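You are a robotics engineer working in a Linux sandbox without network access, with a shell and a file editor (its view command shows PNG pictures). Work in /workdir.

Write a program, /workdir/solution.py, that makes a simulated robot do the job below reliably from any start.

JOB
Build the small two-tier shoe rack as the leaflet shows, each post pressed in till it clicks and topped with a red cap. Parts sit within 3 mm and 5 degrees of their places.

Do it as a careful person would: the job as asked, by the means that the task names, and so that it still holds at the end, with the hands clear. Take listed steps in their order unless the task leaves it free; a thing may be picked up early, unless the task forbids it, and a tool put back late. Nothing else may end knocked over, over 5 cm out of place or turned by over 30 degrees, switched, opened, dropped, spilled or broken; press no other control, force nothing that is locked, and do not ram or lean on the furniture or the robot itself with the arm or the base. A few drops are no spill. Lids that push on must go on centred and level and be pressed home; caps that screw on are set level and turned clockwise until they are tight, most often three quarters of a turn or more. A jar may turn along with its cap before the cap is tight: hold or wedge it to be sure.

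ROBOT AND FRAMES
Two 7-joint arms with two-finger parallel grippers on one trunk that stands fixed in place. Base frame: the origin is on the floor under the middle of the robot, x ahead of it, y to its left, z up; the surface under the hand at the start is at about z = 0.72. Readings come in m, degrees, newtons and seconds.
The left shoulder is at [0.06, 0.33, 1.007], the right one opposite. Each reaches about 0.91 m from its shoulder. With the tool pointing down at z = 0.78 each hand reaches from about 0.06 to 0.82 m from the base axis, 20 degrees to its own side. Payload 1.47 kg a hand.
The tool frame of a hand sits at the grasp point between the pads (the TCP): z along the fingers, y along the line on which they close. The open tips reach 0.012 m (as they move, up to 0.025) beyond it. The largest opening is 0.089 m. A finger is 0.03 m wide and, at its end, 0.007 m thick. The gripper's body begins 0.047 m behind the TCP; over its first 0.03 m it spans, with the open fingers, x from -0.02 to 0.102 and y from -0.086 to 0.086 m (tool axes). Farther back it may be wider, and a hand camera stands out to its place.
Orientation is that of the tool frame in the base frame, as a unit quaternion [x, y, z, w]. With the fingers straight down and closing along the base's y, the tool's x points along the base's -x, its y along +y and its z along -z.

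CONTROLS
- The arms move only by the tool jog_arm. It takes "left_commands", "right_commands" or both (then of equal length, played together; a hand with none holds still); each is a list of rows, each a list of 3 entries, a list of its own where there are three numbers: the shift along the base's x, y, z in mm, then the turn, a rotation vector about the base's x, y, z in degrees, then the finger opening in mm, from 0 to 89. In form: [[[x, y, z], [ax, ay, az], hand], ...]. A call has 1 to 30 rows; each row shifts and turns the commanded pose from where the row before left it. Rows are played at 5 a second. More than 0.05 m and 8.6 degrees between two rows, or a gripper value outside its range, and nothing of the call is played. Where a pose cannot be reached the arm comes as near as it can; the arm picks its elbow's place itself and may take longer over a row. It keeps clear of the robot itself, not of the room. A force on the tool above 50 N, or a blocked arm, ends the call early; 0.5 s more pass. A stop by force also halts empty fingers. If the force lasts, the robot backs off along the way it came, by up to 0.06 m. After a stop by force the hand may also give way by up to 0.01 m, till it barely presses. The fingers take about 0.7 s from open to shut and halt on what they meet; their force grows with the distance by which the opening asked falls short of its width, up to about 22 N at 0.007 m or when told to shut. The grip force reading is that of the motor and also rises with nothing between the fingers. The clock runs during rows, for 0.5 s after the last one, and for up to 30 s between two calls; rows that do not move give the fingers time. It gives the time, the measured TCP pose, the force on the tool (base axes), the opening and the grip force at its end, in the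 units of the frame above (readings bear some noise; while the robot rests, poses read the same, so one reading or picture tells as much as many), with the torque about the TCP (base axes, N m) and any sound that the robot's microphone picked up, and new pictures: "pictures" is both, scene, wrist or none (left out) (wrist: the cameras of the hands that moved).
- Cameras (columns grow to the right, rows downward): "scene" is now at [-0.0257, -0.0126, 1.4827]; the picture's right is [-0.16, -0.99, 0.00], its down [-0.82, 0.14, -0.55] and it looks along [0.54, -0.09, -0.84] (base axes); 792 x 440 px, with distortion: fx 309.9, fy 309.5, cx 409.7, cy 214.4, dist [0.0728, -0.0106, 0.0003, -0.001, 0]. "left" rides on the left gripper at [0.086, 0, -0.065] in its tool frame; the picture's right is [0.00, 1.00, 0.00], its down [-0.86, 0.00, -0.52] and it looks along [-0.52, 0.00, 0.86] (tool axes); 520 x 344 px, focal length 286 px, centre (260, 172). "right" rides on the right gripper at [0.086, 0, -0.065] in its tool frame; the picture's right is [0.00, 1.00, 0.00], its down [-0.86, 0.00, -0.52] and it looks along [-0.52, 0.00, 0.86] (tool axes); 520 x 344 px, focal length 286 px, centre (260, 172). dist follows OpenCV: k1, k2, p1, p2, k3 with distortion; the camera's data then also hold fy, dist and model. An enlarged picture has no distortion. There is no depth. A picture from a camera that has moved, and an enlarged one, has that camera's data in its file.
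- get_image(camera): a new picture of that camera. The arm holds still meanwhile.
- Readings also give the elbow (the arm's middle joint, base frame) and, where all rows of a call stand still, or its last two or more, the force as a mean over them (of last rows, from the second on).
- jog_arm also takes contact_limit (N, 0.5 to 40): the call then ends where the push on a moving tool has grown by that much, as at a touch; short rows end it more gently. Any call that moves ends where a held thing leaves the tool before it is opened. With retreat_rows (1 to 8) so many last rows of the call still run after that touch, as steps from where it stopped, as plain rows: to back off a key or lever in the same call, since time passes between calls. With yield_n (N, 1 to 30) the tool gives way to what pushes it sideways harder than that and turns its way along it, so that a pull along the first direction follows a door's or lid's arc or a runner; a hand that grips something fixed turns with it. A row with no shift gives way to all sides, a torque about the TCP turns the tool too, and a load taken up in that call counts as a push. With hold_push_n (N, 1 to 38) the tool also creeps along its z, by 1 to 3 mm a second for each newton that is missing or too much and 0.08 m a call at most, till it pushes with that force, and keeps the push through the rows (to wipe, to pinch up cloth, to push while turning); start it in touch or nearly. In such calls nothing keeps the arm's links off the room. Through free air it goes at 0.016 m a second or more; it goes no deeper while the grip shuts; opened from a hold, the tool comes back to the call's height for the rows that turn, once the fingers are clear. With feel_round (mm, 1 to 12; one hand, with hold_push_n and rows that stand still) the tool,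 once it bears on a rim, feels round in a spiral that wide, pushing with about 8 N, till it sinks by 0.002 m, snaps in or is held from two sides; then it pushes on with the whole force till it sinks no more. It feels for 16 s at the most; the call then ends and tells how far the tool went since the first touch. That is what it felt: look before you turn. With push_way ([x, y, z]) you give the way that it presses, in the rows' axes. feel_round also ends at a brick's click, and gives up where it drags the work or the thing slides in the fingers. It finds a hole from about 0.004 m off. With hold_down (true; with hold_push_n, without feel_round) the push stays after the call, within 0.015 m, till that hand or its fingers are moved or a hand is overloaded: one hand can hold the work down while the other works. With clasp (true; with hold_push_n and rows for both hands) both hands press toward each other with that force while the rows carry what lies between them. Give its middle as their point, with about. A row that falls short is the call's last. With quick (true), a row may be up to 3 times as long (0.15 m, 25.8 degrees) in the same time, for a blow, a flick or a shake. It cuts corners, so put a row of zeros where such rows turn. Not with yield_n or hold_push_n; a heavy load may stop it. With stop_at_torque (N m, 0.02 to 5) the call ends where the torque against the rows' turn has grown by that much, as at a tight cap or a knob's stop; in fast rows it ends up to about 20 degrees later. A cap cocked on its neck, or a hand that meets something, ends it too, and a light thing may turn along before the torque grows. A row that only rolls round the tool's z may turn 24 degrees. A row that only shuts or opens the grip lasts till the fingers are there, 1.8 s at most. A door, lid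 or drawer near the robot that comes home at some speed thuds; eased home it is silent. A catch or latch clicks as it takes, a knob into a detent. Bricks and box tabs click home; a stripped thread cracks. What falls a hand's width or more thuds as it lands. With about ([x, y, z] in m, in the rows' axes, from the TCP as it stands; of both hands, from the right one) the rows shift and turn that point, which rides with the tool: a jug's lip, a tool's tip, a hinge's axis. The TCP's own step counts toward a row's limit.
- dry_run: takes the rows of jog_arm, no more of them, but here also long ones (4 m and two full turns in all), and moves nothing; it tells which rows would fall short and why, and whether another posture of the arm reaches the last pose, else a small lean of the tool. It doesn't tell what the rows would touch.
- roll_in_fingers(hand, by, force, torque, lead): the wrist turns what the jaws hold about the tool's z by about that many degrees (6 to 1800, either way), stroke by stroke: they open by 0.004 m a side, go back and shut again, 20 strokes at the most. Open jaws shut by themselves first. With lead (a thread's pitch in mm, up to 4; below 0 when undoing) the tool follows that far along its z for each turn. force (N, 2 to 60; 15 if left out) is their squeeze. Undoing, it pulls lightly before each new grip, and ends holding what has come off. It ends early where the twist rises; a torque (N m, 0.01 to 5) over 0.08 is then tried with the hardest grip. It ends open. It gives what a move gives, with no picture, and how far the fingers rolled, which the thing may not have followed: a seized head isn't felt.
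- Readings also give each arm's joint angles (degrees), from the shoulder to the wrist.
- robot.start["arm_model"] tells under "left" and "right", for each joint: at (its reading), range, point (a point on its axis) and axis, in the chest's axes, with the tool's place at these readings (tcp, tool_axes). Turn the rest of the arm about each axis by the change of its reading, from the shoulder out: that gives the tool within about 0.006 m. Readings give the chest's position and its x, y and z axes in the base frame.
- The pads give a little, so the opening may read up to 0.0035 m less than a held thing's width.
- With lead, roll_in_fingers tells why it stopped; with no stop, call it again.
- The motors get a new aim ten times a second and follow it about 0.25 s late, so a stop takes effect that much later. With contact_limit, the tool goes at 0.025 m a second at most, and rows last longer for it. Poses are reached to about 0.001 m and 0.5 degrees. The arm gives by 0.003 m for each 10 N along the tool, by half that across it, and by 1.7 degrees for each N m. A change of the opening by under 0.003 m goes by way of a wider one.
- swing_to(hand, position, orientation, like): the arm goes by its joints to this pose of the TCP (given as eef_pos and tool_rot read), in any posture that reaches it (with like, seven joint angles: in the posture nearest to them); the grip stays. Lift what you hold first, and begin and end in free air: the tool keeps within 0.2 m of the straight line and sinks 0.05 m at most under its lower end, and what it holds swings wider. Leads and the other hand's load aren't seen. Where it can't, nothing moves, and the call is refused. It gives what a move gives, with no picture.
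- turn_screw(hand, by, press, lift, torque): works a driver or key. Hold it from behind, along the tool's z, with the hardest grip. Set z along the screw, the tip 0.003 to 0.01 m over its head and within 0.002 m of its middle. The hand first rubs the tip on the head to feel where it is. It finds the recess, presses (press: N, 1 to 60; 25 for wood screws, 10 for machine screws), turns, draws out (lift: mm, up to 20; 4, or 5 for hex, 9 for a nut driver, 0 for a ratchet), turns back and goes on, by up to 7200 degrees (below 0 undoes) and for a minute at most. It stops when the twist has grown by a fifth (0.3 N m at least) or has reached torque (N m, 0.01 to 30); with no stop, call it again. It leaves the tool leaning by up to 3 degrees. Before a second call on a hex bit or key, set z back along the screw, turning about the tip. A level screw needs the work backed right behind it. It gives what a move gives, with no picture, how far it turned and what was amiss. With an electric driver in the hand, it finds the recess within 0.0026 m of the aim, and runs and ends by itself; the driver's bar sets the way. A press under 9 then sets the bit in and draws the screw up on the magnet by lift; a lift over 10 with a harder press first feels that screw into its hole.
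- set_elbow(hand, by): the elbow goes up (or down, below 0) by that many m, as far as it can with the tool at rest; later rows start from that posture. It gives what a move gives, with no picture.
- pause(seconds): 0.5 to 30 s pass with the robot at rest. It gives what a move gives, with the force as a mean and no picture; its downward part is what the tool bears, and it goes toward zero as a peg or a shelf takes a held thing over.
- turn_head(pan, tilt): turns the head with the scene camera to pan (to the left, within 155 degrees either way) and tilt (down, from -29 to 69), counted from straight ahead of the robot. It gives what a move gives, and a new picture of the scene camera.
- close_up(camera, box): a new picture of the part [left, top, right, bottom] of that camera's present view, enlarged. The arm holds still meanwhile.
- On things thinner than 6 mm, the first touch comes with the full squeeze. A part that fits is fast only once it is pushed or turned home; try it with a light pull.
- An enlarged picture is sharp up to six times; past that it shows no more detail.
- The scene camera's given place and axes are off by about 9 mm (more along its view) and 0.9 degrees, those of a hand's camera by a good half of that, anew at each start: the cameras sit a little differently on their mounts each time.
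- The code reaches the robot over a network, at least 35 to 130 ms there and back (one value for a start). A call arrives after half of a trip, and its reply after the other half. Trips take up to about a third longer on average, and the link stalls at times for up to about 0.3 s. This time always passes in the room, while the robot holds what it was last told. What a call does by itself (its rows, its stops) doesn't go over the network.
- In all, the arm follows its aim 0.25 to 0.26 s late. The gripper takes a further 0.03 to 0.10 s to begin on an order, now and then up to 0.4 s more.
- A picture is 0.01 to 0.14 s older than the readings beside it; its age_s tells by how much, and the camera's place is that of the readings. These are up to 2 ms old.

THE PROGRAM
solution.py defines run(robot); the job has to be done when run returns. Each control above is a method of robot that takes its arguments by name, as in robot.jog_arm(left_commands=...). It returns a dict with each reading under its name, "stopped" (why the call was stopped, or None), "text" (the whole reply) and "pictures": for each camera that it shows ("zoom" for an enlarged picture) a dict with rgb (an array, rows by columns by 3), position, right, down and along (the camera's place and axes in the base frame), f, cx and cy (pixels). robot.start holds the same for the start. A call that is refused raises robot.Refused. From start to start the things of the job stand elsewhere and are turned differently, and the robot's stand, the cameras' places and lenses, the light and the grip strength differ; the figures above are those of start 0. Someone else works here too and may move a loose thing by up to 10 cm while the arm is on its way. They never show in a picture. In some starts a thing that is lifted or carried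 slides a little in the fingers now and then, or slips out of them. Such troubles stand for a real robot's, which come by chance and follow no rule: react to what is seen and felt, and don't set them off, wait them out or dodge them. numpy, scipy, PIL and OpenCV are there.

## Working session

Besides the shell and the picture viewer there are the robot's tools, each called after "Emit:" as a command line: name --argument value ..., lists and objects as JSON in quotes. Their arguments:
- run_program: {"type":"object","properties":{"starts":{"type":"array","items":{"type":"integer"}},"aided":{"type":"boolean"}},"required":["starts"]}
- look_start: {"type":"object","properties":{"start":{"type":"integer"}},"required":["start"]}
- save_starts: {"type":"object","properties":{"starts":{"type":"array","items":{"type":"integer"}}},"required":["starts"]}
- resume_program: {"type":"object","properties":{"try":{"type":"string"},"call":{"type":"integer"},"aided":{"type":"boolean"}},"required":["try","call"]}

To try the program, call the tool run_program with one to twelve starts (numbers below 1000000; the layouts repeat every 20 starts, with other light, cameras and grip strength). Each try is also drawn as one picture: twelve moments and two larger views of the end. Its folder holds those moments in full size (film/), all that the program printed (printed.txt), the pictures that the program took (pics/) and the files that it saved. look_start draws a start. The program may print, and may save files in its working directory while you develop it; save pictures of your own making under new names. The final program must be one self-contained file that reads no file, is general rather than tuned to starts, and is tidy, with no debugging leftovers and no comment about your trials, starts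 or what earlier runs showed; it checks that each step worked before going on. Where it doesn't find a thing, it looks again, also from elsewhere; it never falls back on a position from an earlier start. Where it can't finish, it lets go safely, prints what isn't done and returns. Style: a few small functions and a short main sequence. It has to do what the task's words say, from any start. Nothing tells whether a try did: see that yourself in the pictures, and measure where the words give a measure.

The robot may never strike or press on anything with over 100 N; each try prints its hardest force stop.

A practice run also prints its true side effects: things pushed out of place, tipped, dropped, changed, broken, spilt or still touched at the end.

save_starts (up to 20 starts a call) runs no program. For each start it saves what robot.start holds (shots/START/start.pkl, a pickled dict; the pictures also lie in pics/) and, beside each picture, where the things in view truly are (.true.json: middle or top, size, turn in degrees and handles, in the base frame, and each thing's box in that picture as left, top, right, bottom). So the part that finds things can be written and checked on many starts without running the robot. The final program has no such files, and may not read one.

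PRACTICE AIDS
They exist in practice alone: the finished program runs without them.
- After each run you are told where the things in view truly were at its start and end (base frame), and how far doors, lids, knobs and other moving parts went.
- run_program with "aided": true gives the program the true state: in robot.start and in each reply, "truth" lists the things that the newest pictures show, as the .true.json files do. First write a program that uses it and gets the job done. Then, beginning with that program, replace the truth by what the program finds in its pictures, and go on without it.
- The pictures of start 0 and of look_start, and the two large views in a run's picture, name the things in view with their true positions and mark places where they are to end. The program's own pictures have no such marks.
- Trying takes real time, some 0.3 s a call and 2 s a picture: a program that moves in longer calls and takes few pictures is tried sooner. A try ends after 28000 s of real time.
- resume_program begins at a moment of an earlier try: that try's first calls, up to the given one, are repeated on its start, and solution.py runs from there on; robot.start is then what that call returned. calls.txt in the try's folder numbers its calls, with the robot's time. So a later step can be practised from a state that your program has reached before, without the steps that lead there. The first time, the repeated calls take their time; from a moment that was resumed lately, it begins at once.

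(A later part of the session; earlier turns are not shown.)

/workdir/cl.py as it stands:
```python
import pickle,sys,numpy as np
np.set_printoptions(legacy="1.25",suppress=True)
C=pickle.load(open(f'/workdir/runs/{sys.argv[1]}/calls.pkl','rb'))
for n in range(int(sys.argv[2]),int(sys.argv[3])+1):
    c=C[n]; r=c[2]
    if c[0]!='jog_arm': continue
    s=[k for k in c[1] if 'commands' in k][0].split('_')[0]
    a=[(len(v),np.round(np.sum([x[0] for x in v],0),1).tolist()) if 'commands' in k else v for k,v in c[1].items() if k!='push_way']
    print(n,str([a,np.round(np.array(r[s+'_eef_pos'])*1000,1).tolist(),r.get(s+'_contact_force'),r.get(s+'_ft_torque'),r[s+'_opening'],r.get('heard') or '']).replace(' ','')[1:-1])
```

Emit:
run_program --starts '[98,80,81,82,83,86,87,88,89,90,91,92]' --aided false

```text
start 98: the program ran to its end; ended at 993 s after 627 calls; force stops 0; side effects: none; picture: runs/025_start98/film.png
truly, at the start (base frame, m): notched rail middle [0.51, -0.19, 0.742], turned -90.0 degrees; notched rail middle [0.667, -0.278, 0.741], turned -85.0 degrees; steel rod middle [0.49, 0.236, 0.747], turned 0.0 degrees; steel rod middle [0.49, 0.286, 0.747], turned 0.0 degrees; steel rod middle [0.49, 0.336, 0.747], turned 0.0 degrees; steel rod middle [0.49, 0.386, 0.747], turned 0.0 degrees; red end cap middle [0.519, 0.201, 0.742], turned 99.0 degrees; red end cap middle [0.338, 0.203, 0.742], turned -83.0 degrees; red end cap middle [0.342, -0.327, 0.742], turned 62.0 degrees; red end cap middle [0.351, -0.038, 0.742], turned -77.0 degrees; round post middle [0.39, -0.325, 0.813], turned -90.0 degrees; round post middle [0.46, -0.325, 0.813], turned -90.0 degrees; round post middle [0.53, -0.325, 0.813], turned -90.0 degrees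; round post middle [0.6, -0.325, 0.813], turned -90.0 degrees; lower tier middle [0.52, 0.02, 0.752], turned -90.0 degrees; shoe rack work board middle [0.49, 0.02, 0.734], turned -90.0 degrees
truly, at the end (base frame, m): notched rail middle [0.522, -0.117, 0.894], turned 91.0 degrees; notched rail middle [0.517, 0.163, 0.894], turned -89.0 degrees; steel rod middle [0.454, 0.021, 0.898], turned -89.0 degrees; steel rod middle [0.586, 0.024, 0.898], turned -89.0 degrees; steel rod middle [0.541, 0.023, 0.898], turned -89.0 degrees; steel rod middle [0.498, 0.022, 0.898], turned -89.0 degrees; red end cap middle [0.417, -0.119, 0.917], turned 11.0 degrees; red end cap middle [0.412, 0.161, 0.917], turned 99.0 degrees; red end cap middle [0.627, -0.115, 0.917], turned 64.0 degrees; red end cap middle [0.622, 0.165, 0.917], turned 44.0 degrees; round post middle [0.622, 0.165, 0.838], turned -43.0 degrees; round post middle [0.412, 0.161, 0.838], turned -29.0 degrees; round post middle [0.417, -0.119, 0.838], turned -31.0 degrees; round post middle [0.627, -0.115, 0.838], turned -103.0 degrees
Trying again: a rail has moved.
Trying again: a rail is not in the fingers.
Trying again: a cap would not go in.
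The shoe rack is built.

start 80: the program ran to its end; ended at 844 s after 553 calls; force stops 0; side effects: none; picture: runs/025_start80/film.png
truly, at the start (base frame, m): notched rail middle [0.382, -0.469, 0.742], turned 85.0 degrees; notched rail middle [0.514, -0.332, 0.742], turned 92.0 degrees; steel rod middle [0.44, 0.186, 0.747], turned 0.0 degrees; steel rod middle [0.44, 0.236, 0.747], turned 0.0 degrees; steel rod middle [0.44, 0.286, 0.747], turned 0.0 degrees; steel rod middle [0.44, 0.336, 0.747], turned 0.0 degrees; red end cap middle [0.275, -0.033, 0.742], turned -86.0 degrees; red end cap middle [0.304, 0.107, 0.742], turned -153.0 degrees; red end cap middle [0.314, -0.11, 0.742], turned -21.0 degrees; red end cap middle [0.298, -0.249, 0.742], turned -161.0 degrees; round post middle [0.34, -0.375, 0.813], turned -90.0 degrees; round post middle [0.41, -0.375, 0.813], turned -90.0 degrees; round post middle [0.48, -0.375, 0.813], turned -90.0 degrees; round post middle [0.55, -0.375, 0.813], turned -90.0 degrees; lower tier middle [0.47, -0.03, 0.752], turned -90.0 degrees; shoe rack work board middle [0.44, -0.03, 0.734], turned -90.0 degrees
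truly, at the end (base frame, m): notched rail middle [0.468, 0.111, 0.894], turned -90.0 degrees; notched rail middle [0.47, -0.17, 0.894], turned 90.0 degrees; steel rod middle [0.404, -0.031, 0.898], turned -89.0 degrees; steel rod middle [0.535, -0.028, 0.897], turned -90.0 degrees; steel rod middle [0.491, -0.03, 0.897], turned -89.0 degrees; steel rod middle [0.447, -0.028, 0.898], turned -89.0 degrees; red end cap middle [0.573, 0.111, 0.917], turned -26.0 degrees; red end cap middle [0.365, -0.17, 0.917], turned 74.0 degrees; red end cap middle [0.575, -0.169, 0.917], turned -156.0 degrees; red end cap middle [0.363, 0.11, 0.917], turned -176.0 degrees; round post middle [0.363, 0.11, 0.838], turned -60.0 degrees; round post middle [0.365, -0.17, 0.838], turned -30.0 degrees; round post middle [0.573, 0.111, 0.838], turned -44.0 degrees; round post middle [0.575, -0.169, 0.838], turned -29.0 degrees
Trying again: a rail has moved.
Trying again: a cap has moved.
The shoe rack is built.

start 81: the program ran to its end; ended at 791 s after 540 calls; force stops 0; side effects: none; picture: runs/025_start81/film.png
truly, at the start (base frame, m): notched rail middle [0.396, -0.093, 0.742], turned 81.0 degrees; notched rail middle [0.46, -0.155, 0.742], turned 90.0 degrees; steel rod middle [0.44, 0.336, 0.747], turned 0.0 degrees; steel rod middle [0.44, 0.386, 0.747], turned 0.0 degrees; steel rod middle [0.44, 0.436, 0.747], turned 0.0 degrees; steel rod middle [0.44, 0.486, 0.747], turned 0.0 degrees; red end cap middle [0.292, 0.244, 0.742], turned 38.0 degrees; red end cap middle [0.29, 0.303, 0.742], turned -3.0 degrees; red end cap middle [0.291, 0.101, 0.742], turned 103.0 degrees; red end cap middle [0.387, -0.278, 0.742], turned 56.0 degrees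; round post middle [0.34, -0.225, 0.813], turned -90.0 degrees; round post middle [0.41, -0.225, 0.813], turned -90.0 degrees; round post middle [0.48, -0.225, 0.813], turned -90.0 degrees; round post middle [0.55, -0.225, 0.813], turned -90.0 degrees; lower tier middle [0.47, 0.12, 0.752], turned -90.0 degrees; shoe rack work board middle [0.44, 0.12, 0.734], turned -90.0 degrees
truly, at the end (base frame, m): notched rail middle [0.471, 0.261, 0.894], turned -91.0 degrees; notched rail middle [0.468, -0.019, 0.894], turned 89.0 degrees; steel rod middle [0.404, 0.122, 0.897], turned -91.0 degrees; steel rod middle [0.536, 0.12, 0.898], turned -91.0 degrees; steel rod middle [0.492, 0.12, 0.898], turned -91.0 degrees; steel rod middle [0.448, 0.121, 0.897], turned -91.0 degrees; red end cap middle [0.366, 0.262, 0.917], turned -23.0 degrees; red end cap middle [0.363, -0.018, 0.917], turned -124.0 degrees; red end cap middle [0.576, 0.26, 0.917], turned 162.0 degrees; red end cap middle [0.573, -0.02, 0.917], turned -18.0 degrees; round post middle [0.366, 0.262, 0.838], turned -1.0 degrees; round post middle [0.576, 0.26, 0.838], turned -91.0 degrees; round post middle [0.363, -0.018, 0.838], turned -16.0 degrees; round post middle [0.573, -0.02, 0.838], turned -31.0 degrees
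The shoe rack is built.

start 82: the program ran to its end; ended at 774 s after 506 calls; force stops 0; side effects: none; picture: runs/025_start82/film.png
truly, at the start (base frame, m): notched rail middle [0.478, -0.297, 0.742], turned 90.0 degrees; notched rail middle [0.51, -0.427, 0.742], turned -85.0 degrees; steel rod middle [0.44, 0.186, 0.747], turned 0.0 degrees; steel rod middle [0.44, 0.236, 0.747], turned 0.0 degrees; steel rod middle [0.44, 0.286, 0.747], turned 0.0 degrees; steel rod middle [0.44, 0.336, 0.747], turned 0.0 degrees; red end cap middle [0.305, -0.07, 0.742], turned -116.0 degrees; red end cap middle [0.314, 0.142, 0.742], turned 52.0 degrees; red end cap middle [0.287, -0.301, 0.742], turned 133.0 degrees; red end cap middle [0.498, -0.229, 0.742], turned -156.0 degrees; round post middle [0.34, -0.375, 0.813], turned -90.0 degrees; round post middle [0.41, -0.375, 0.813], turned -90.0 degrees; round post middle [0.48, -0.375, 0.813], turned -90.0 degrees; round post middle [0.55, -0.375, 0.813], turned -90.0 degrees; lower tier middle [0.47, -0.03, 0.752], turned -90.0 degrees; shoe rack work board middle [0.44, -0.03, 0.734], turned -90.0 degrees
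truly, at the end (base frame, m): notched rail middle [0.468, 0.11, 0.894], turned -90.0 degrees; notched rail middle [0.471, -0.171, 0.894], turned 90.0 degrees; steel rod middle [0.404, -0.031, 0.898], turned -89.0 degrees; steel rod middle [0.535, -0.031, 0.897], turned -89.0 degrees; steel rod middle [0.491, -0.031, 0.897], turned -89.0 degrees; steel rod middle [0.447, -0.032, 0.897], turned -90.0 degrees; red end cap middle [0.574, 0.11, 0.917], turned -24.0 degrees; red end cap middle [0.366, -0.172, 0.917], turned -130.0 degrees; red end cap middle [0.364, 0.109, 0.917], turned 178.0 degrees; red end cap middle [0.576, -0.17, 0.917], turned -66.0 degrees; round post middle [0.363, 0.109, 0.838], turned -45.0 degrees; round post middle [0.366, -0.171, 0.838], turned -45.0 degrees; round post middle [0.573, 0.11, 0.838], turned -44.0 degrees; round post middle [0.575, -0.17, 0.838], turned -44.0 degrees
The shoe rack is built.

start 83: the program ran to its end; ended at 755 s after 510 calls; force stops 0; side effects: none; picture: runs/025_start83/film.png
truly, at the start (base frame, m): notched rail middle [0.401, -0.404, 0.742], turned 84.0 degrees; notched rail middle [0.46, -0.255, 0.742], turned 90.0 degrees; steel rod middle [0.44, 0.236, 0.747], turned 0.0 degrees; steel rod middle [0.44, 0.286, 0.747], turned 0.0 degrees; steel rod middle [0.44, 0.336, 0.747], turned 0.0 degrees; steel rod middle [0.44, 0.386, 0.747], turned 0.0 degrees; red end cap middle [0.315, 0.157, 0.742], turned 41.0 degrees; red end cap middle [0.279, -0.252, 0.742], turned -88.0 degrees; red end cap middle [0.3, -0.107, 0.742], turned 93.0 degrees; red end cap middle [0.291, -0.187, 0.742], turned 141.0 degrees; round post middle [0.34, -0.325, 0.813], turned -90.0 degrees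; round post middle [0.41, -0.325, 0.813], turned -90.0 degrees; round post middle [0.48, -0.325, 0.813], turned -90.0 degrees; round post middle [0.55, -0.325, 0.813], turned -90.0 degrees; lower tier middle [0.47, 0.02, 0.752], turned -90.0 degrees; yellow duster middle [0.585, -0.548, 0.74], its own corners [[0.63, -0.452, 0.73], [0.6, -0.538, 0.72], [0.557, -0.64, 0.729], [0.576, -0.658, 0.747]], 19% lying open
truly, at the end (base frame, m): notched rail middle [0.47, -0.119, 0.894], turned 90.0 degrees; notched rail middle [0.469, 0.161, 0.894], turned -90.0 degrees; steel rod middle [0.403, 0.021, 0.898], turned -90.0 degrees; steel rod middle [0.536, 0.021, 0.898], turned -90.0 degrees; steel rod middle [0.492, 0.021, 0.898], turned -90.0 degrees; steel rod middle [0.447, 0.021, 0.897], turned -90.0 degrees; red end cap middle [0.365, -0.119, 0.917], turned -138.0 degrees; red end cap middle [0.575, -0.119, 0.917], turned -103.0 degrees; red end cap middle [0.364, 0.161, 0.917], turned -27.0 degrees; red end cap middle [0.575, 0.161, 0.917], turned -159.0 degrees; round post middle [0.364, 0.16, 0.838], turned 0.0 degrees; round post middle [0.365, -0.12, 0.838], turned -15.0 degrees; round post middle [0.574, 0.161, 0.838], turned -45.0 degrees; round post middle [0.575, -0.119, 0.838], turned -90.0 degrees
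The shoe rack is built.

start 86: the program ran to its end; ended at 757 s after 511 calls; force stops 0; side effects: none; picture: runs/025_start86/film.png
truly, at the start (base frame, m): notched rail middle [0.46, -0.24, 0.742], turned -90.0 degrees; notched rail middle [0.537, -0.47, 0.742], turned -96.0 degrees; steel rod middle [0.44, 0.186, 0.747], turned 0.0 degrees; steel rod middle [0.44, 0.236, 0.747], turned 0.0 degrees; steel rod middle [0.44, 0.286, 0.747], turned 0.0 degrees; steel rod middle [0.44, 0.336, 0.747], turned 0.0 degrees; red end cap middle [0.283, 0.061, 0.742], turned 178.0 degrees; red end cap middle [0.304, -0.283, 0.742], turned 41.0 degrees; red end cap middle [0.317, 0.144, 0.742], turned 143.0 degrees; red end cap middle [0.287, -0.185, 0.742], turned 57.0 degrees; round post middle [0.34, -0.375, 0.813], turned -90.0 degrees; round post middle [0.41, -0.375, 0.813], turned -90.0 degrees; round post middle [0.48, -0.375, 0.813], turned -90.0 degrees; round post middle [0.55, -0.375, 0.813], turned -90.0 degrees; lower tier middle [0.47, -0.03, 0.752], turned -90.0 degrees; shoe rack work board middle [0.44, -0.03, 0.734], turned -90.0 degrees
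truly, at the end (base frame, m): notched rail middle [0.47, 0.111, 0.894], turned -90.0 degrees; notched rail middle [0.47, -0.17, 0.894], turned 90.0 degrees; steel rod middle [0.404, -0.03, 0.898], turned -90.0 degrees; steel rod middle [0.536, -0.03, 0.898], turned -90.0 degrees; steel rod middle [0.492, -0.03, 0.898], turned -90.0 degrees; steel rod middle [0.448, -0.03, 0.898], turned -90.0 degrees; red end cap middle [0.575, 0.111, 0.917], turned -67.0 degrees; red end cap middle [0.364, 0.111, 0.917], turned 26.0 degrees; red end cap middle [0.365, -0.169, 0.917], turned -39.0 degrees; red end cap middle [0.575, -0.169, 0.917], turned 104.0 degrees; round post middle [0.364, 0.111, 0.838], turned -62.0 degrees; round post middle [0.365, -0.169, 0.838], turned -111.0 degrees; round post middle [0.575, 0.111, 0.838], turned -45.0 degrees; round post middle [0.575, -0.169, 0.838], turned -105.0 degrees
The shoe rack is built.

start 87: the program ran to its end; ended at 845 s after 474 calls; force stops 0; side effects: none; picture: runs/025_start87/film.png
truly, at the start (base frame, m): notched rail middle [0.41, -0.14, 0.742], turned -90.0 degrees; notched rail middle [0.469, -0.227, 0.742], turned 89.0 degrees; steel rod middle [0.39, 0.286, 0.747], turned 0.0 degrees; steel rod middle [0.39, 0.336, 0.747], turned 0.0 degrees; steel rod middle [0.39, 0.386, 0.747], turned 0.0 degrees; steel rod middle [0.39, 0.436, 0.747], turned 0.0 degrees; red end cap middle [0.232, -0.147, 0.742], turned 178.0 degrees; red end cap middle [0.241, 0.211, 0.742], turned -179.0 degrees; red end cap middle [0.29, -0.228, 0.742], turned 38.0 degrees; red end cap middle [0.266, 0.032, 0.742], turned -69.0 degrees; round post middle [0.29, -0.275, 0.813], turned -90.0 degrees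; round post middle [0.36, -0.275, 0.813], turned -90.0 degrees; round post middle [0.43, -0.275, 0.813], turned -90.0 degrees; round post middle [0.5, -0.275, 0.813], turned -90.0 degrees; lower tier middle [0.42, 0.07, 0.752], turned -90.0 degrees; shoe rack work board middle [0.39, 0.07, 0.734], turned -90.0 degrees
truly, at the end (base frame, m): notched rail middle [0.365, -0.107, 0.742], turned -91.0 degrees; notched rail middle [0.421, 0.211, 0.894], turned -90.0 degrees; steel rod middle [0.39, 0.286, 0.747], turned 0.0 degrees; steel rod middle [0.39, 0.336, 0.747], turned 0.0 degrees; steel rod middle [0.39, 0.386, 0.747], turned 0.0 degrees; steel rod middle [0.39, 0.436, 0.747], turned 0.0 degrees; red end cap middle [0.232, -0.147, 0.742], turned 178.0 degrees; red end cap middle [0.241, 0.211, 0.742], turned -179.0 degrees; red end cap middle [0.29, -0.228, 0.742], turned 38.0 degrees; red end cap middle [0.266, 0.032, 0.742], turned -69.0 degrees; round post middle [0.316, 0.211, 0.838], turned 0.0 degrees; round post middle [0.526, 0.211, 0.838], turned -30.0 degrees; round post middle [0.316, -0.069, 0.838], turned -104.0 degrees; round post middle [0.526, -0.069, 0.838], turned -75.0 degrees; yellow duster middle [0.535, -0.498, 0.74], its own corners [[0.58, -0.402, 0.73], [0.55, -0.488, 0.72], [0.507, -0.59, 0.729], [0.526, -0.608, 0.747]], 19% lying open
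Trying again: a rail has moved.
Trying again: the fingers did not get down beside a rail.
Trying again: the fingers did not get down beside a rail.
Trying again: the fingers did not get down beside a rail.
Trying again: the fingers did not get down beside a rail.
Trying again: the fingers did not get down beside a rail.
Trying again: the fingers did not get down beside a rail.
Trying again: the fingers did not get down beside a rail.
Trying again: the fingers did not get down beside a rail.
Trying again: the fingers did not get down beside a rail.
Trying again: the fingers did not get down beside a rail.
Trying again: the fingers did not get down beside a rail.
Trying again: the fingers did not get down beside a rail.
Stopped: the fingers did not get down beside a rail.
Not fitted: 1 rail(s), 4 rod(s), 4 cap(s)

start 88: the program ran to its end; ended at 734 s after 512 calls; force stops 0; side effects: none; picture: runs/025_start88/film.png
truly, at the start (base frame, m): notched rail middle [0.41, -0.14, 0.742], turned -90.0 degrees; notched rail middle [0.41, -0.205, 0.742], turned 90.0 degrees; steel rod middle [0.39, 0.286, 0.747], turned 0.0 degrees; steel rod middle [0.39, 0.336, 0.747], turned 0.0 degrees; steel rod middle [0.39, 0.386, 0.747], turned 0.0 degrees; steel rod middle [0.39, 0.436, 0.747], turned 0.0 degrees; red end cap middle [0.227, 0.155, 0.742], turned -1.0 degrees; red end cap middle [0.252, 0.061, 0.742], turned 152.0 degrees; red end cap middle [0.251, 0.006, 0.742], turned -5.0 degrees; red end cap middle [0.298, -0.319, 0.742], turned 162.0 degrees; round post middle [0.29, -0.275, 0.813], turned -90.0 degrees; round post middle [0.36, -0.275, 0.813], turned -90.0 degrees; round post middle [0.43, -0.275, 0.813], turned -90.0 degrees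; round post middle [0.5, -0.275, 0.813], turned -90.0 degrees; lower tier middle [0.42, 0.07, 0.752], turned -90.0 degrees; shoe rack work board middle [0.39, 0.07, 0.734], turned -90.0 degrees
truly, at the end (base frame, m): notched rail middle [0.421, 0.21, 0.894], turned -90.0 degrees; notched rail middle [0.421, -0.07, 0.894], turned 90.0 degrees; steel rod middle [0.355, 0.07, 0.898], turned -90.0 degrees; steel rod middle [0.487, 0.07, 0.898], turned -90.0 degrees; steel rod middle [0.443, 0.07, 0.898], turned -90.0 degrees; steel rod middle [0.399, 0.07, 0.897], turned -90.0 degrees; red end cap middle [0.526, -0.07, 0.917], turned 44.0 degrees; red end cap middle [0.525, 0.21, 0.917], turned -148.0 degrees; red end cap middle [0.316, 0.21, 0.917], turned 84.0 degrees; red end cap middle [0.316, -0.07, 0.917], turned 73.0 degrees; round post middle [0.316, 0.21, 0.838], turned 0.0 degrees; round post middle [0.526, 0.21, 0.838], turned -30.0 degrees; round post middle [0.316, -0.07, 0.838], turned -105.0 degrees; round post middle [0.526, -0.07, 0.838], turned -105.0 degrees; yellow duster middle [0.535, -0.498, 0.74], its own corners [[0.58, -0.402, 0.73], [0.55, -0.488, 0.72], [0.507, -0.59, 0.729], [0.526, -0.608, 0.747]], 19% lying open
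The shoe rack is built.

start 89: the program ran to its end; ended at 816 s after 532 calls; force stops 0; side effects: none; picture: runs/025_start89/film.png
truly, at the start (base frame, m): notched rail middle [0.736, -0.228, 0.742], turned 92.0 degrees; notched rail middle [0.733, -0.28, 0.742], turned 87.0 degrees; steel rod middle [0.59, 0.236, 0.747], turned 0.0 degrees; steel rod middle [0.59, 0.286, 0.747], turned 0.0 degrees; steel rod middle [0.59, 0.336, 0.747], turned 0.0 degrees; steel rod middle [0.59, 0.386, 0.747], turned 0.0 degrees; red end cap middle [0.445, -0.153, 0.742], turned -52.0 degrees; red end cap middle [0.459, -0.066, 0.742], turned 162.0 degrees; red end cap middle [0.453, 0.099, 0.742], turned 89.0 degrees; red end cap middle [0.436, 0.197, 0.742], turned 155.0 degrees; round post middle [0.49, -0.325, 0.813], turned -90.0 degrees; round post middle [0.56, -0.325, 0.813], turned -90.0 degrees; round post middle [0.63, -0.325, 0.813], turned -90.0 degrees; round post middle [0.7, -0.325, 0.813], turned -90.0 degrees; lower tier middle [0.62, 0.02, 0.752], turned -90.0 degrees; shoe rack work board middle [0.59, 0.02, 0.734], turned -90.0 degrees
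truly, at the end (base frame, m): notched rail middle [0.619, -0.12, 0.894], turned 90.0 degrees; notched rail middle [0.621, 0.16, 0.894], turned -90.0 degrees; steel rod middle [0.554, 0.02, 0.898], turned -90.0 degrees; steel rod middle [0.686, 0.02, 0.898], turned -90.0 degrees; steel rod middle [0.642, 0.02, 0.898], turned -90.0 degrees; steel rod middle [0.598, 0.021, 0.898], turned -90.0 degrees; red end cap middle [0.724, -0.121, 0.917], turned -129.0 degrees; red end cap middle [0.514, -0.12, 0.917], turned 41.0 degrees; red end cap middle [0.516, 0.161, 0.917], turned -167.0 degrees; red end cap middle [0.726, 0.159, 0.917], turned 138.0 degrees; round post middle [0.726, 0.159, 0.838], turned -46.0 degrees; round post middle [0.516, 0.161, 0.838], turned -136.0 degrees; round post middle [0.514, -0.119, 0.838], turned -105.0 degrees; round post middle [0.724, -0.121, 0.838], turned -75.0 degrees
The shoe rack is built.

start 90: the program ran to its end; ended at 773 s after 539 calls; force stops 0; side effects: none; picture: runs/025_start90/film.png
truly, at the start (base frame, m): notched rail middle [0.41, -0.19, 0.742], turned -90.0 degrees; notched rail middle [0.353, -0.254, 0.742], turned -100.0 degrees; steel rod middle [0.39, 0.236, 0.747], turned 0.0 degrees; steel rod middle [0.39, 0.286, 0.747], turned 0.0 degrees; steel rod middle [0.39, 0.336, 0.747], turned 0.0 degrees; steel rod middle [0.39, 0.386, 0.747], turned 0.0 degrees; red end cap middle [0.391, 0.452, 0.742], turned -49.0 degrees; red end cap middle [0.245, -0.066, 0.742], turned -109.0 degrees; red end cap middle [0.308, 0.2, 0.742], turned 80.0 degrees; red end cap middle [0.229, 0.132, 0.742], turned -49.0 degrees; round post middle [0.29, -0.325, 0.813], turned -90.0 degrees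; round post middle [0.36, -0.325, 0.813], turned -90.0 degrees; round post middle [0.43, -0.325, 0.813], turned -90.0 degrees; round post middle [0.5, -0.325, 0.813], turned -90.0 degrees; lower tier middle [0.42, 0.02, 0.752], turned -90.0 degrees; shoe rack work board middle [0.39, 0.02, 0.734], turned -90.0 degrees
truly, at the end (base frame, m): notched rail middle [0.421, 0.161, 0.894], turned -90.0 degrees; notched rail middle [0.42, -0.119, 0.894], turned 90.0 degrees; steel rod middle [0.355, 0.02, 0.897], turned -90.0 degrees; steel rod middle [0.486, 0.022, 0.898], turned -90.0 degrees; steel rod middle [0.442, 0.021, 0.898], turned -90.0 degrees; steel rod middle [0.398, 0.021, 0.898], turned -90.0 degrees; red end cap middle [0.526, 0.161, 0.917], turned -65.0 degrees; red end cap middle [0.525, -0.119, 0.917], turned 145.0 degrees; red end cap middle [0.315, -0.119, 0.917], turned -25.0 degrees; red end cap middle [0.316, 0.161, 0.917], turned -35.0 degrees; round post middle [0.316, 0.162, 0.838], turned 0.0 degrees; round post middle [0.315, -0.118, 0.838], turned -5.0 degrees; round post middle [0.526, 0.161, 0.838], turned 60.0 degrees; round post middle [0.525, -0.119, 0.838], turned -120.0 degrees; yellow duster middle [0.535, -0.548, 0.74], its own corners [[0.58, -0.452, 0.73], [0.55, -0.538, 0.72], [0.507, -0.64, 0.729], [0.526, -0.658, 0.747]], 19% lying open
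Trying again: a rail is not in the fingers.
The shoe rack is built.

start 91: the program ran to its end; ended at 758 s after 510 calls; force stops 0; side effects: none; picture: runs/025_start91/film.png
truly, at the start (base frame, m): notched rail middle [0.41, -0.19, 0.742], turned -90.0 degrees; notched rail middle [0.474, -0.241, 0.742], turned -91.0 degrees; steel rod middle [0.39, 0.236, 0.747], turned 0.0 degrees; steel rod middle [0.39, 0.286, 0.747], turned 0.0 degrees; steel rod middle [0.39, 0.336, 0.747], turned 0.0 degrees; steel rod middle [0.39, 0.386, 0.747], turned 0.0 degrees; red end cap middle [0.258, 0.067, 0.742], turned 104.0 degrees; red end cap middle [0.248, 0.179, 0.742], turned 24.0 degrees; red end cap middle [0.228, 0.12, 0.742], turned -168.0 degrees; red end cap middle [0.237, -0.198, 0.742], turned 144.0 degrees; round post middle [0.29, -0.325, 0.813], turned -90.0 degrees; round post middle [0.36, -0.325, 0.813], turned -90.0 degrees; round post middle [0.43, -0.325, 0.813], turned -90.0 degrees; round post middle [0.5, -0.325, 0.813], turned -90.0 degrees; lower tier middle [0.42, 0.02, 0.752], turned -90.0 degrees; shoe rack work board middle [0.39, 0.02, 0.734], turned -90.0 degrees
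truly, at the end (base frame, m): notched rail middle [0.42, -0.12, 0.894], turned 90.0 degrees; notched rail middle [0.42, 0.16, 0.894], turned -90.0 degrees; steel rod middle [0.354, 0.02, 0.898], turned -90.0 degrees; steel rod middle [0.486, 0.021, 0.898], turned -90.0 degrees; steel rod middle [0.442, 0.02, 0.898], turned -90.0 degrees; steel rod middle [0.398, 0.02, 0.898], turned -90.0 degrees; red end cap middle [0.525, 0.16, 0.917], turned 166.0 degrees; red end cap middle [0.315, -0.12, 0.917], turned -97.0 degrees; red end cap middle [0.315, 0.16, 0.917], turned -48.0 degrees; red end cap middle [0.525, -0.12, 0.917], turned 159.0 degrees; round post middle [0.315, 0.16, 0.838], turned -75.0 degrees; round post middle [0.315, -0.12, 0.838], turned -30.0 degrees; round post middle [0.525, 0.16, 0.838], turned 45.0 degrees; round post middle [0.525, -0.12, 0.838], turned -30.0 degrees; yellow duster middle [0.535, -0.548, 0.74], its own corners [[0.58, -0.452, 0.73], [0.55, -0.538, 0.72], [0.507, -0.64, 0.729], [0.526, -0.658, 0.747]], 19% lying open
The shoe rack is built.

start 92: the program ran to its end; ended at 753 s after 528 calls; force stops 0; side effects: none; picture: runs/025_start92/film.png
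truly, at the start (base frame, m): notched rail middle [0.41, -0.19, 0.742], turned -90.0 degrees; notched rail middle [0.41, -0.255, 0.742], turned 90.0 degrees; steel rod middle [0.39, 0.236, 0.747], turned 0.0 degrees; steel rod middle [0.39, 0.286, 0.747], turned 0.0 degrees; steel rod middle [0.39, 0.336, 0.747], turned 0.0 degrees; steel rod middle [0.39, 0.386, 0.747], turned 0.0 degrees; red end cap middle [0.242, -0.125, 0.742], turned 27.0 degrees; red end cap middle [0.237, 0.025, 0.742], turned -14.0 degrees; red end cap middle [0.227, -0.209, 0.742], turned 111.0 degrees; red end cap middle [0.224, -0.022, 0.742], turned -10.0 degrees; round post middle [0.29, -0.325, 0.813], turned -90.0 degrees; round post middle [0.36, -0.325, 0.813], turned -90.0 degrees; round post middle [0.43, -0.325, 0.813], turned -90.0 degrees; round post middle [0.5, -0.325, 0.813], turned -90.0 degrees; lower tier middle [0.42, 0.02, 0.752], turned -90.0 degrees; shoe rack work board middle [0.39, 0.02, 0.734], turned -90.0 degrees
truly, at the end (base frame, m): notched rail middle [0.42, 0.159, 0.894], turned -90.0 degrees; notched rail middle [0.421, -0.121, 0.894], turned 90.0 degrees; steel rod middle [0.354, 0.019, 0.898], turned -90.0 degrees; steel rod middle [0.486, 0.018, 0.898], turned -90.0 degrees; steel rod middle [0.442, 0.018, 0.898], turned -90.0 degrees; steel rod middle [0.398, 0.019, 0.898], turned -90.0 degrees; red end cap middle [0.316, -0.122, 0.917], turned 147.0 degrees; red end cap middle [0.524, 0.159, 0.917], turned 61.0 degrees; red end cap middle [0.526, -0.12, 0.917], turned 97.0 degrees; red end cap middle [0.315, 0.158, 0.917], turned 65.0 degrees; round post middle [0.315, 0.159, 0.838], turned -74.0 degrees; round post middle [0.316, -0.121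, 0.838], turned -90.0 degrees; round post middle [0.525, 0.16, 0.838], turned -105.0 degrees; round post middle [0.526, -0.12, 0.838], turned -15.0 degrees; yellow duster middle [0.535, -0.548, 0.74], its own corners [[0.58, -0.452, 0.73], [0.55, -0.538, 0.72], [0.507, -0.64, 0.729], [0.526, -0.658, 0.747]], 19% lying open
Trying again: a rail has moved.
The shoe rack is built.
```

```bash
cd /workdir; ./lg.sh 025_start87 215 300 30; python3 cl.py 025_start87 258 275 | head -20; ./lg.sh 025_start98 | grep -v "review\|follow" | head -50
```

```text
== runs/025_start87
225 346 short right [-0.0,0.2,-4.4] 0.2 J[38,42,31,62,-20,81,-114]
228 348 set True [0.8,0.2,-1.0] F[-1.4,-3.0,6.0] conf 0.95 rack [1.1,-0.0]
232 357 PICK rail 1 right 4.17 [366,-107,741] az179.4 el-0 yaw179 tilt-0 look 0.83 
240 372 touch 771.9 4
242 375 SETBACK the fingers did not get down beside a rail
244 378 review ra0.08
247 385 short left [1.5,4.1,0.5] 0.4 J[26,26,28,86,-12,72,55]
250 388 PICK rail 1 right 6.23 [365,-107,741] az179.5 el0 yaw179 tilt-0 look 0.86 
259 410 touch 771.8 4
261 413 SETBACK the fingers did not get down beside a rail
263 417 review ra0.08
269 425 PICK rail 1 right 8.22 [366,-107,741] az179.4 el-0 yaw359 tilt-0 look 0.87 
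278 446 touch 772.0 4
280 449 SETBACK the fingers did not get down beside a rail
284 458 review ra0.07
290 468 PICK rail 1 right 10.45 [366,-107,741] az179.6 el-0 yaw180 tilt-0 look 0.83 
299 490 touch 771.9 4
259 [(11,[0.0,0.0,-30.0]),4],[385.3,-106.8,771.8],[-0.3,-0.4,0.2],[0.03,-0.03,-0.01],0.0315,''
260 [(1,[0.0,0.0,1.0])],[385.0,-106.8,773.1],[0.2,0.3,-1.0],[0.03,0.01,-0.01],0.0315,''
261 [(9,[0.5,-0.5,196.2])],[386.9,-104.8,967.7],[0.4,1.1,-0.3],[-0.02,0.03,0.03],0.0315,''
262 [(14,[-136.9,-515.2,82.3])],[249.2,-623.4,1049.9],[-0.3,0.5,-0.6],[-0.05,0.0,0.02],0.0315,''
266 [(15,[207.3,515.1,-80.6])],[455.8,-108.7,971.4],[-0.5,0.3,-0.2],[-0.03,-0.02,0.01],0.0889,''
268 [(8,[-44.8,-78.5,-2.1])],[410.1,-186.5,967.6],[-0.3,-0.4,0.0],[0.01,-0.01,0.0],0.0889,''
270 [(30,[-23.0,74.5,1.6])],[386.5,-111.8,971.8],[0.3,-0.6,0.3],[0.01,0.02,0.01],0.0324,''
271 [(2,[-1.5,5.0,0.1])],[385.3,-105.5,971.8],[0.6,-0.9,-0.5],[-0.02,-0.07,0.01],0.0324,''
272 [(7,[0.2,-1.6,-170.9])],[385.6,-107.7,801.2],[0.4,0.0,0.4],[0.0,0.04,-0.03],0.0324,''
273 [(1,[-0.1,0.6,-14.3])],[386.0,-106.7,787.5],[0.3,0.6,-0.1],[0.02,0.04,0.04],0.0324,''
274 [(1,[-0.3,-0.3,-0.4])],[384.3,-106.8,786.7],[0.8,0.0,0.1],[0.0,0.01,-0.01],0.0324,''
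275 [(1,[0.8,-0.2,0.1])],[385.8,-107.0,786.9],[0.2,0.4,-0.6],[0.0,-0.01,0.01],0.0324,''
== runs/025_start98
189 300 SETBACK a rail has moved
192 303 survey scene +rail[422,-221]-179 -rail[497,-192]-180 missing [0,0,0,0]
212 332 held 0.97 0.85 slid [-0.9,-0.1,3.7] 0.6 yaw180 tilt5
218 341 touch 945.4 5
219 343 pressed on 9.4 {}
220 344 pressed on 19.0 {}
221 346 pressed on 5.2 {}
245 386 ! jog_arm stopped in row 7 (left hand): the held thing left the tool; the commanded pose is now the measured one
245 386 short left [-1.2,0.1,-32.3] 0.7 J[48,41,14,64,-9,75,-119]
246 387 SETBACK a rail is not in the fingers
251 396 survey scene +rail[424,-217]-180 missing [0,0,0,0]
439 673 held 0.58 1.00 slid [-1.0,-0.2,-8.3] -1.2 yaw181 tilt-0
445 682 touch 932.6 8
451 693 short left [-1.5,0.2,-8.3] 0.5 J[52,28,-44,89,20,70,6]
462 705 touch 930.4 9
469 732 SETBACK a cap would not go in
475 743 touch 756.5 3
542 861 touch 943.1 8
545 866 pressed on 9.7 {}
552 873 set True [0.5,-0.2,0.6] F[-1.4,-1.9,8.4] conf 0.93 rack [0.1,3.4]
576 910 touch 943.9 8
579 915 pressed on 11.2 {}
621 977 set True [-0.8,-0.2,0.6] F[-1.8,1.2,9.5] conf 0.92 rack [-1.9,3.8]
626 988 set conf 0.71 rack [-0.2,3.6]
627 993 END real 1133 cpu 91
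```

```bash
cd /workdir; ls; wc -l src/*.py; cat build.sh
```

```text
__pycache__
build.sh
cal0.pkl
cl.py
dev.py
e1.py
ed.py
ev.py
final_017.py
geo.py
geo2.py
geo3.py
harness.py
hb.py
lay.py
lg.sh
m.jpg
m.png
mc.py
mont.py
off.py
pics
pr.sh
rack.py
res.py
runs
shots
show.py
solution.py
src
src_021
src_023
start0
states.pkl
t1.py
t10.py
t11.py
t12.py
t13.py
t14.py
t15.py
t16.py
t17.py
t18.py
t19.py
t2.py
t20.py
t21.py
t22.py
t23.py
t24.py
t25.py
t26.py
t27.py
t3.py
t4.py
t5.py
t6.py
t7.py
t8.py
t9.py
vis0.py
wrap.py
  228 src/1_parts.py
  437 src/2_vision.py
  206 src/3_arms.py
  223 src/4_bench.py
  195 src/5_plan.py
  444 src/6_job.py
 1733 total
#!/bin/bash
# build.sh [dev|final]
cd /workdir; cat src/[1-6]_*.py > rack.py
if [ "$1" = final ]; then cp rack.py solution.py; else cat > solution.py <<'F'
import sys; sys.path.insert(0,'/workdir')
from wrap import run
F
fi
python3 -c "import ast;ast.parse(open('rack.py').read())"
```

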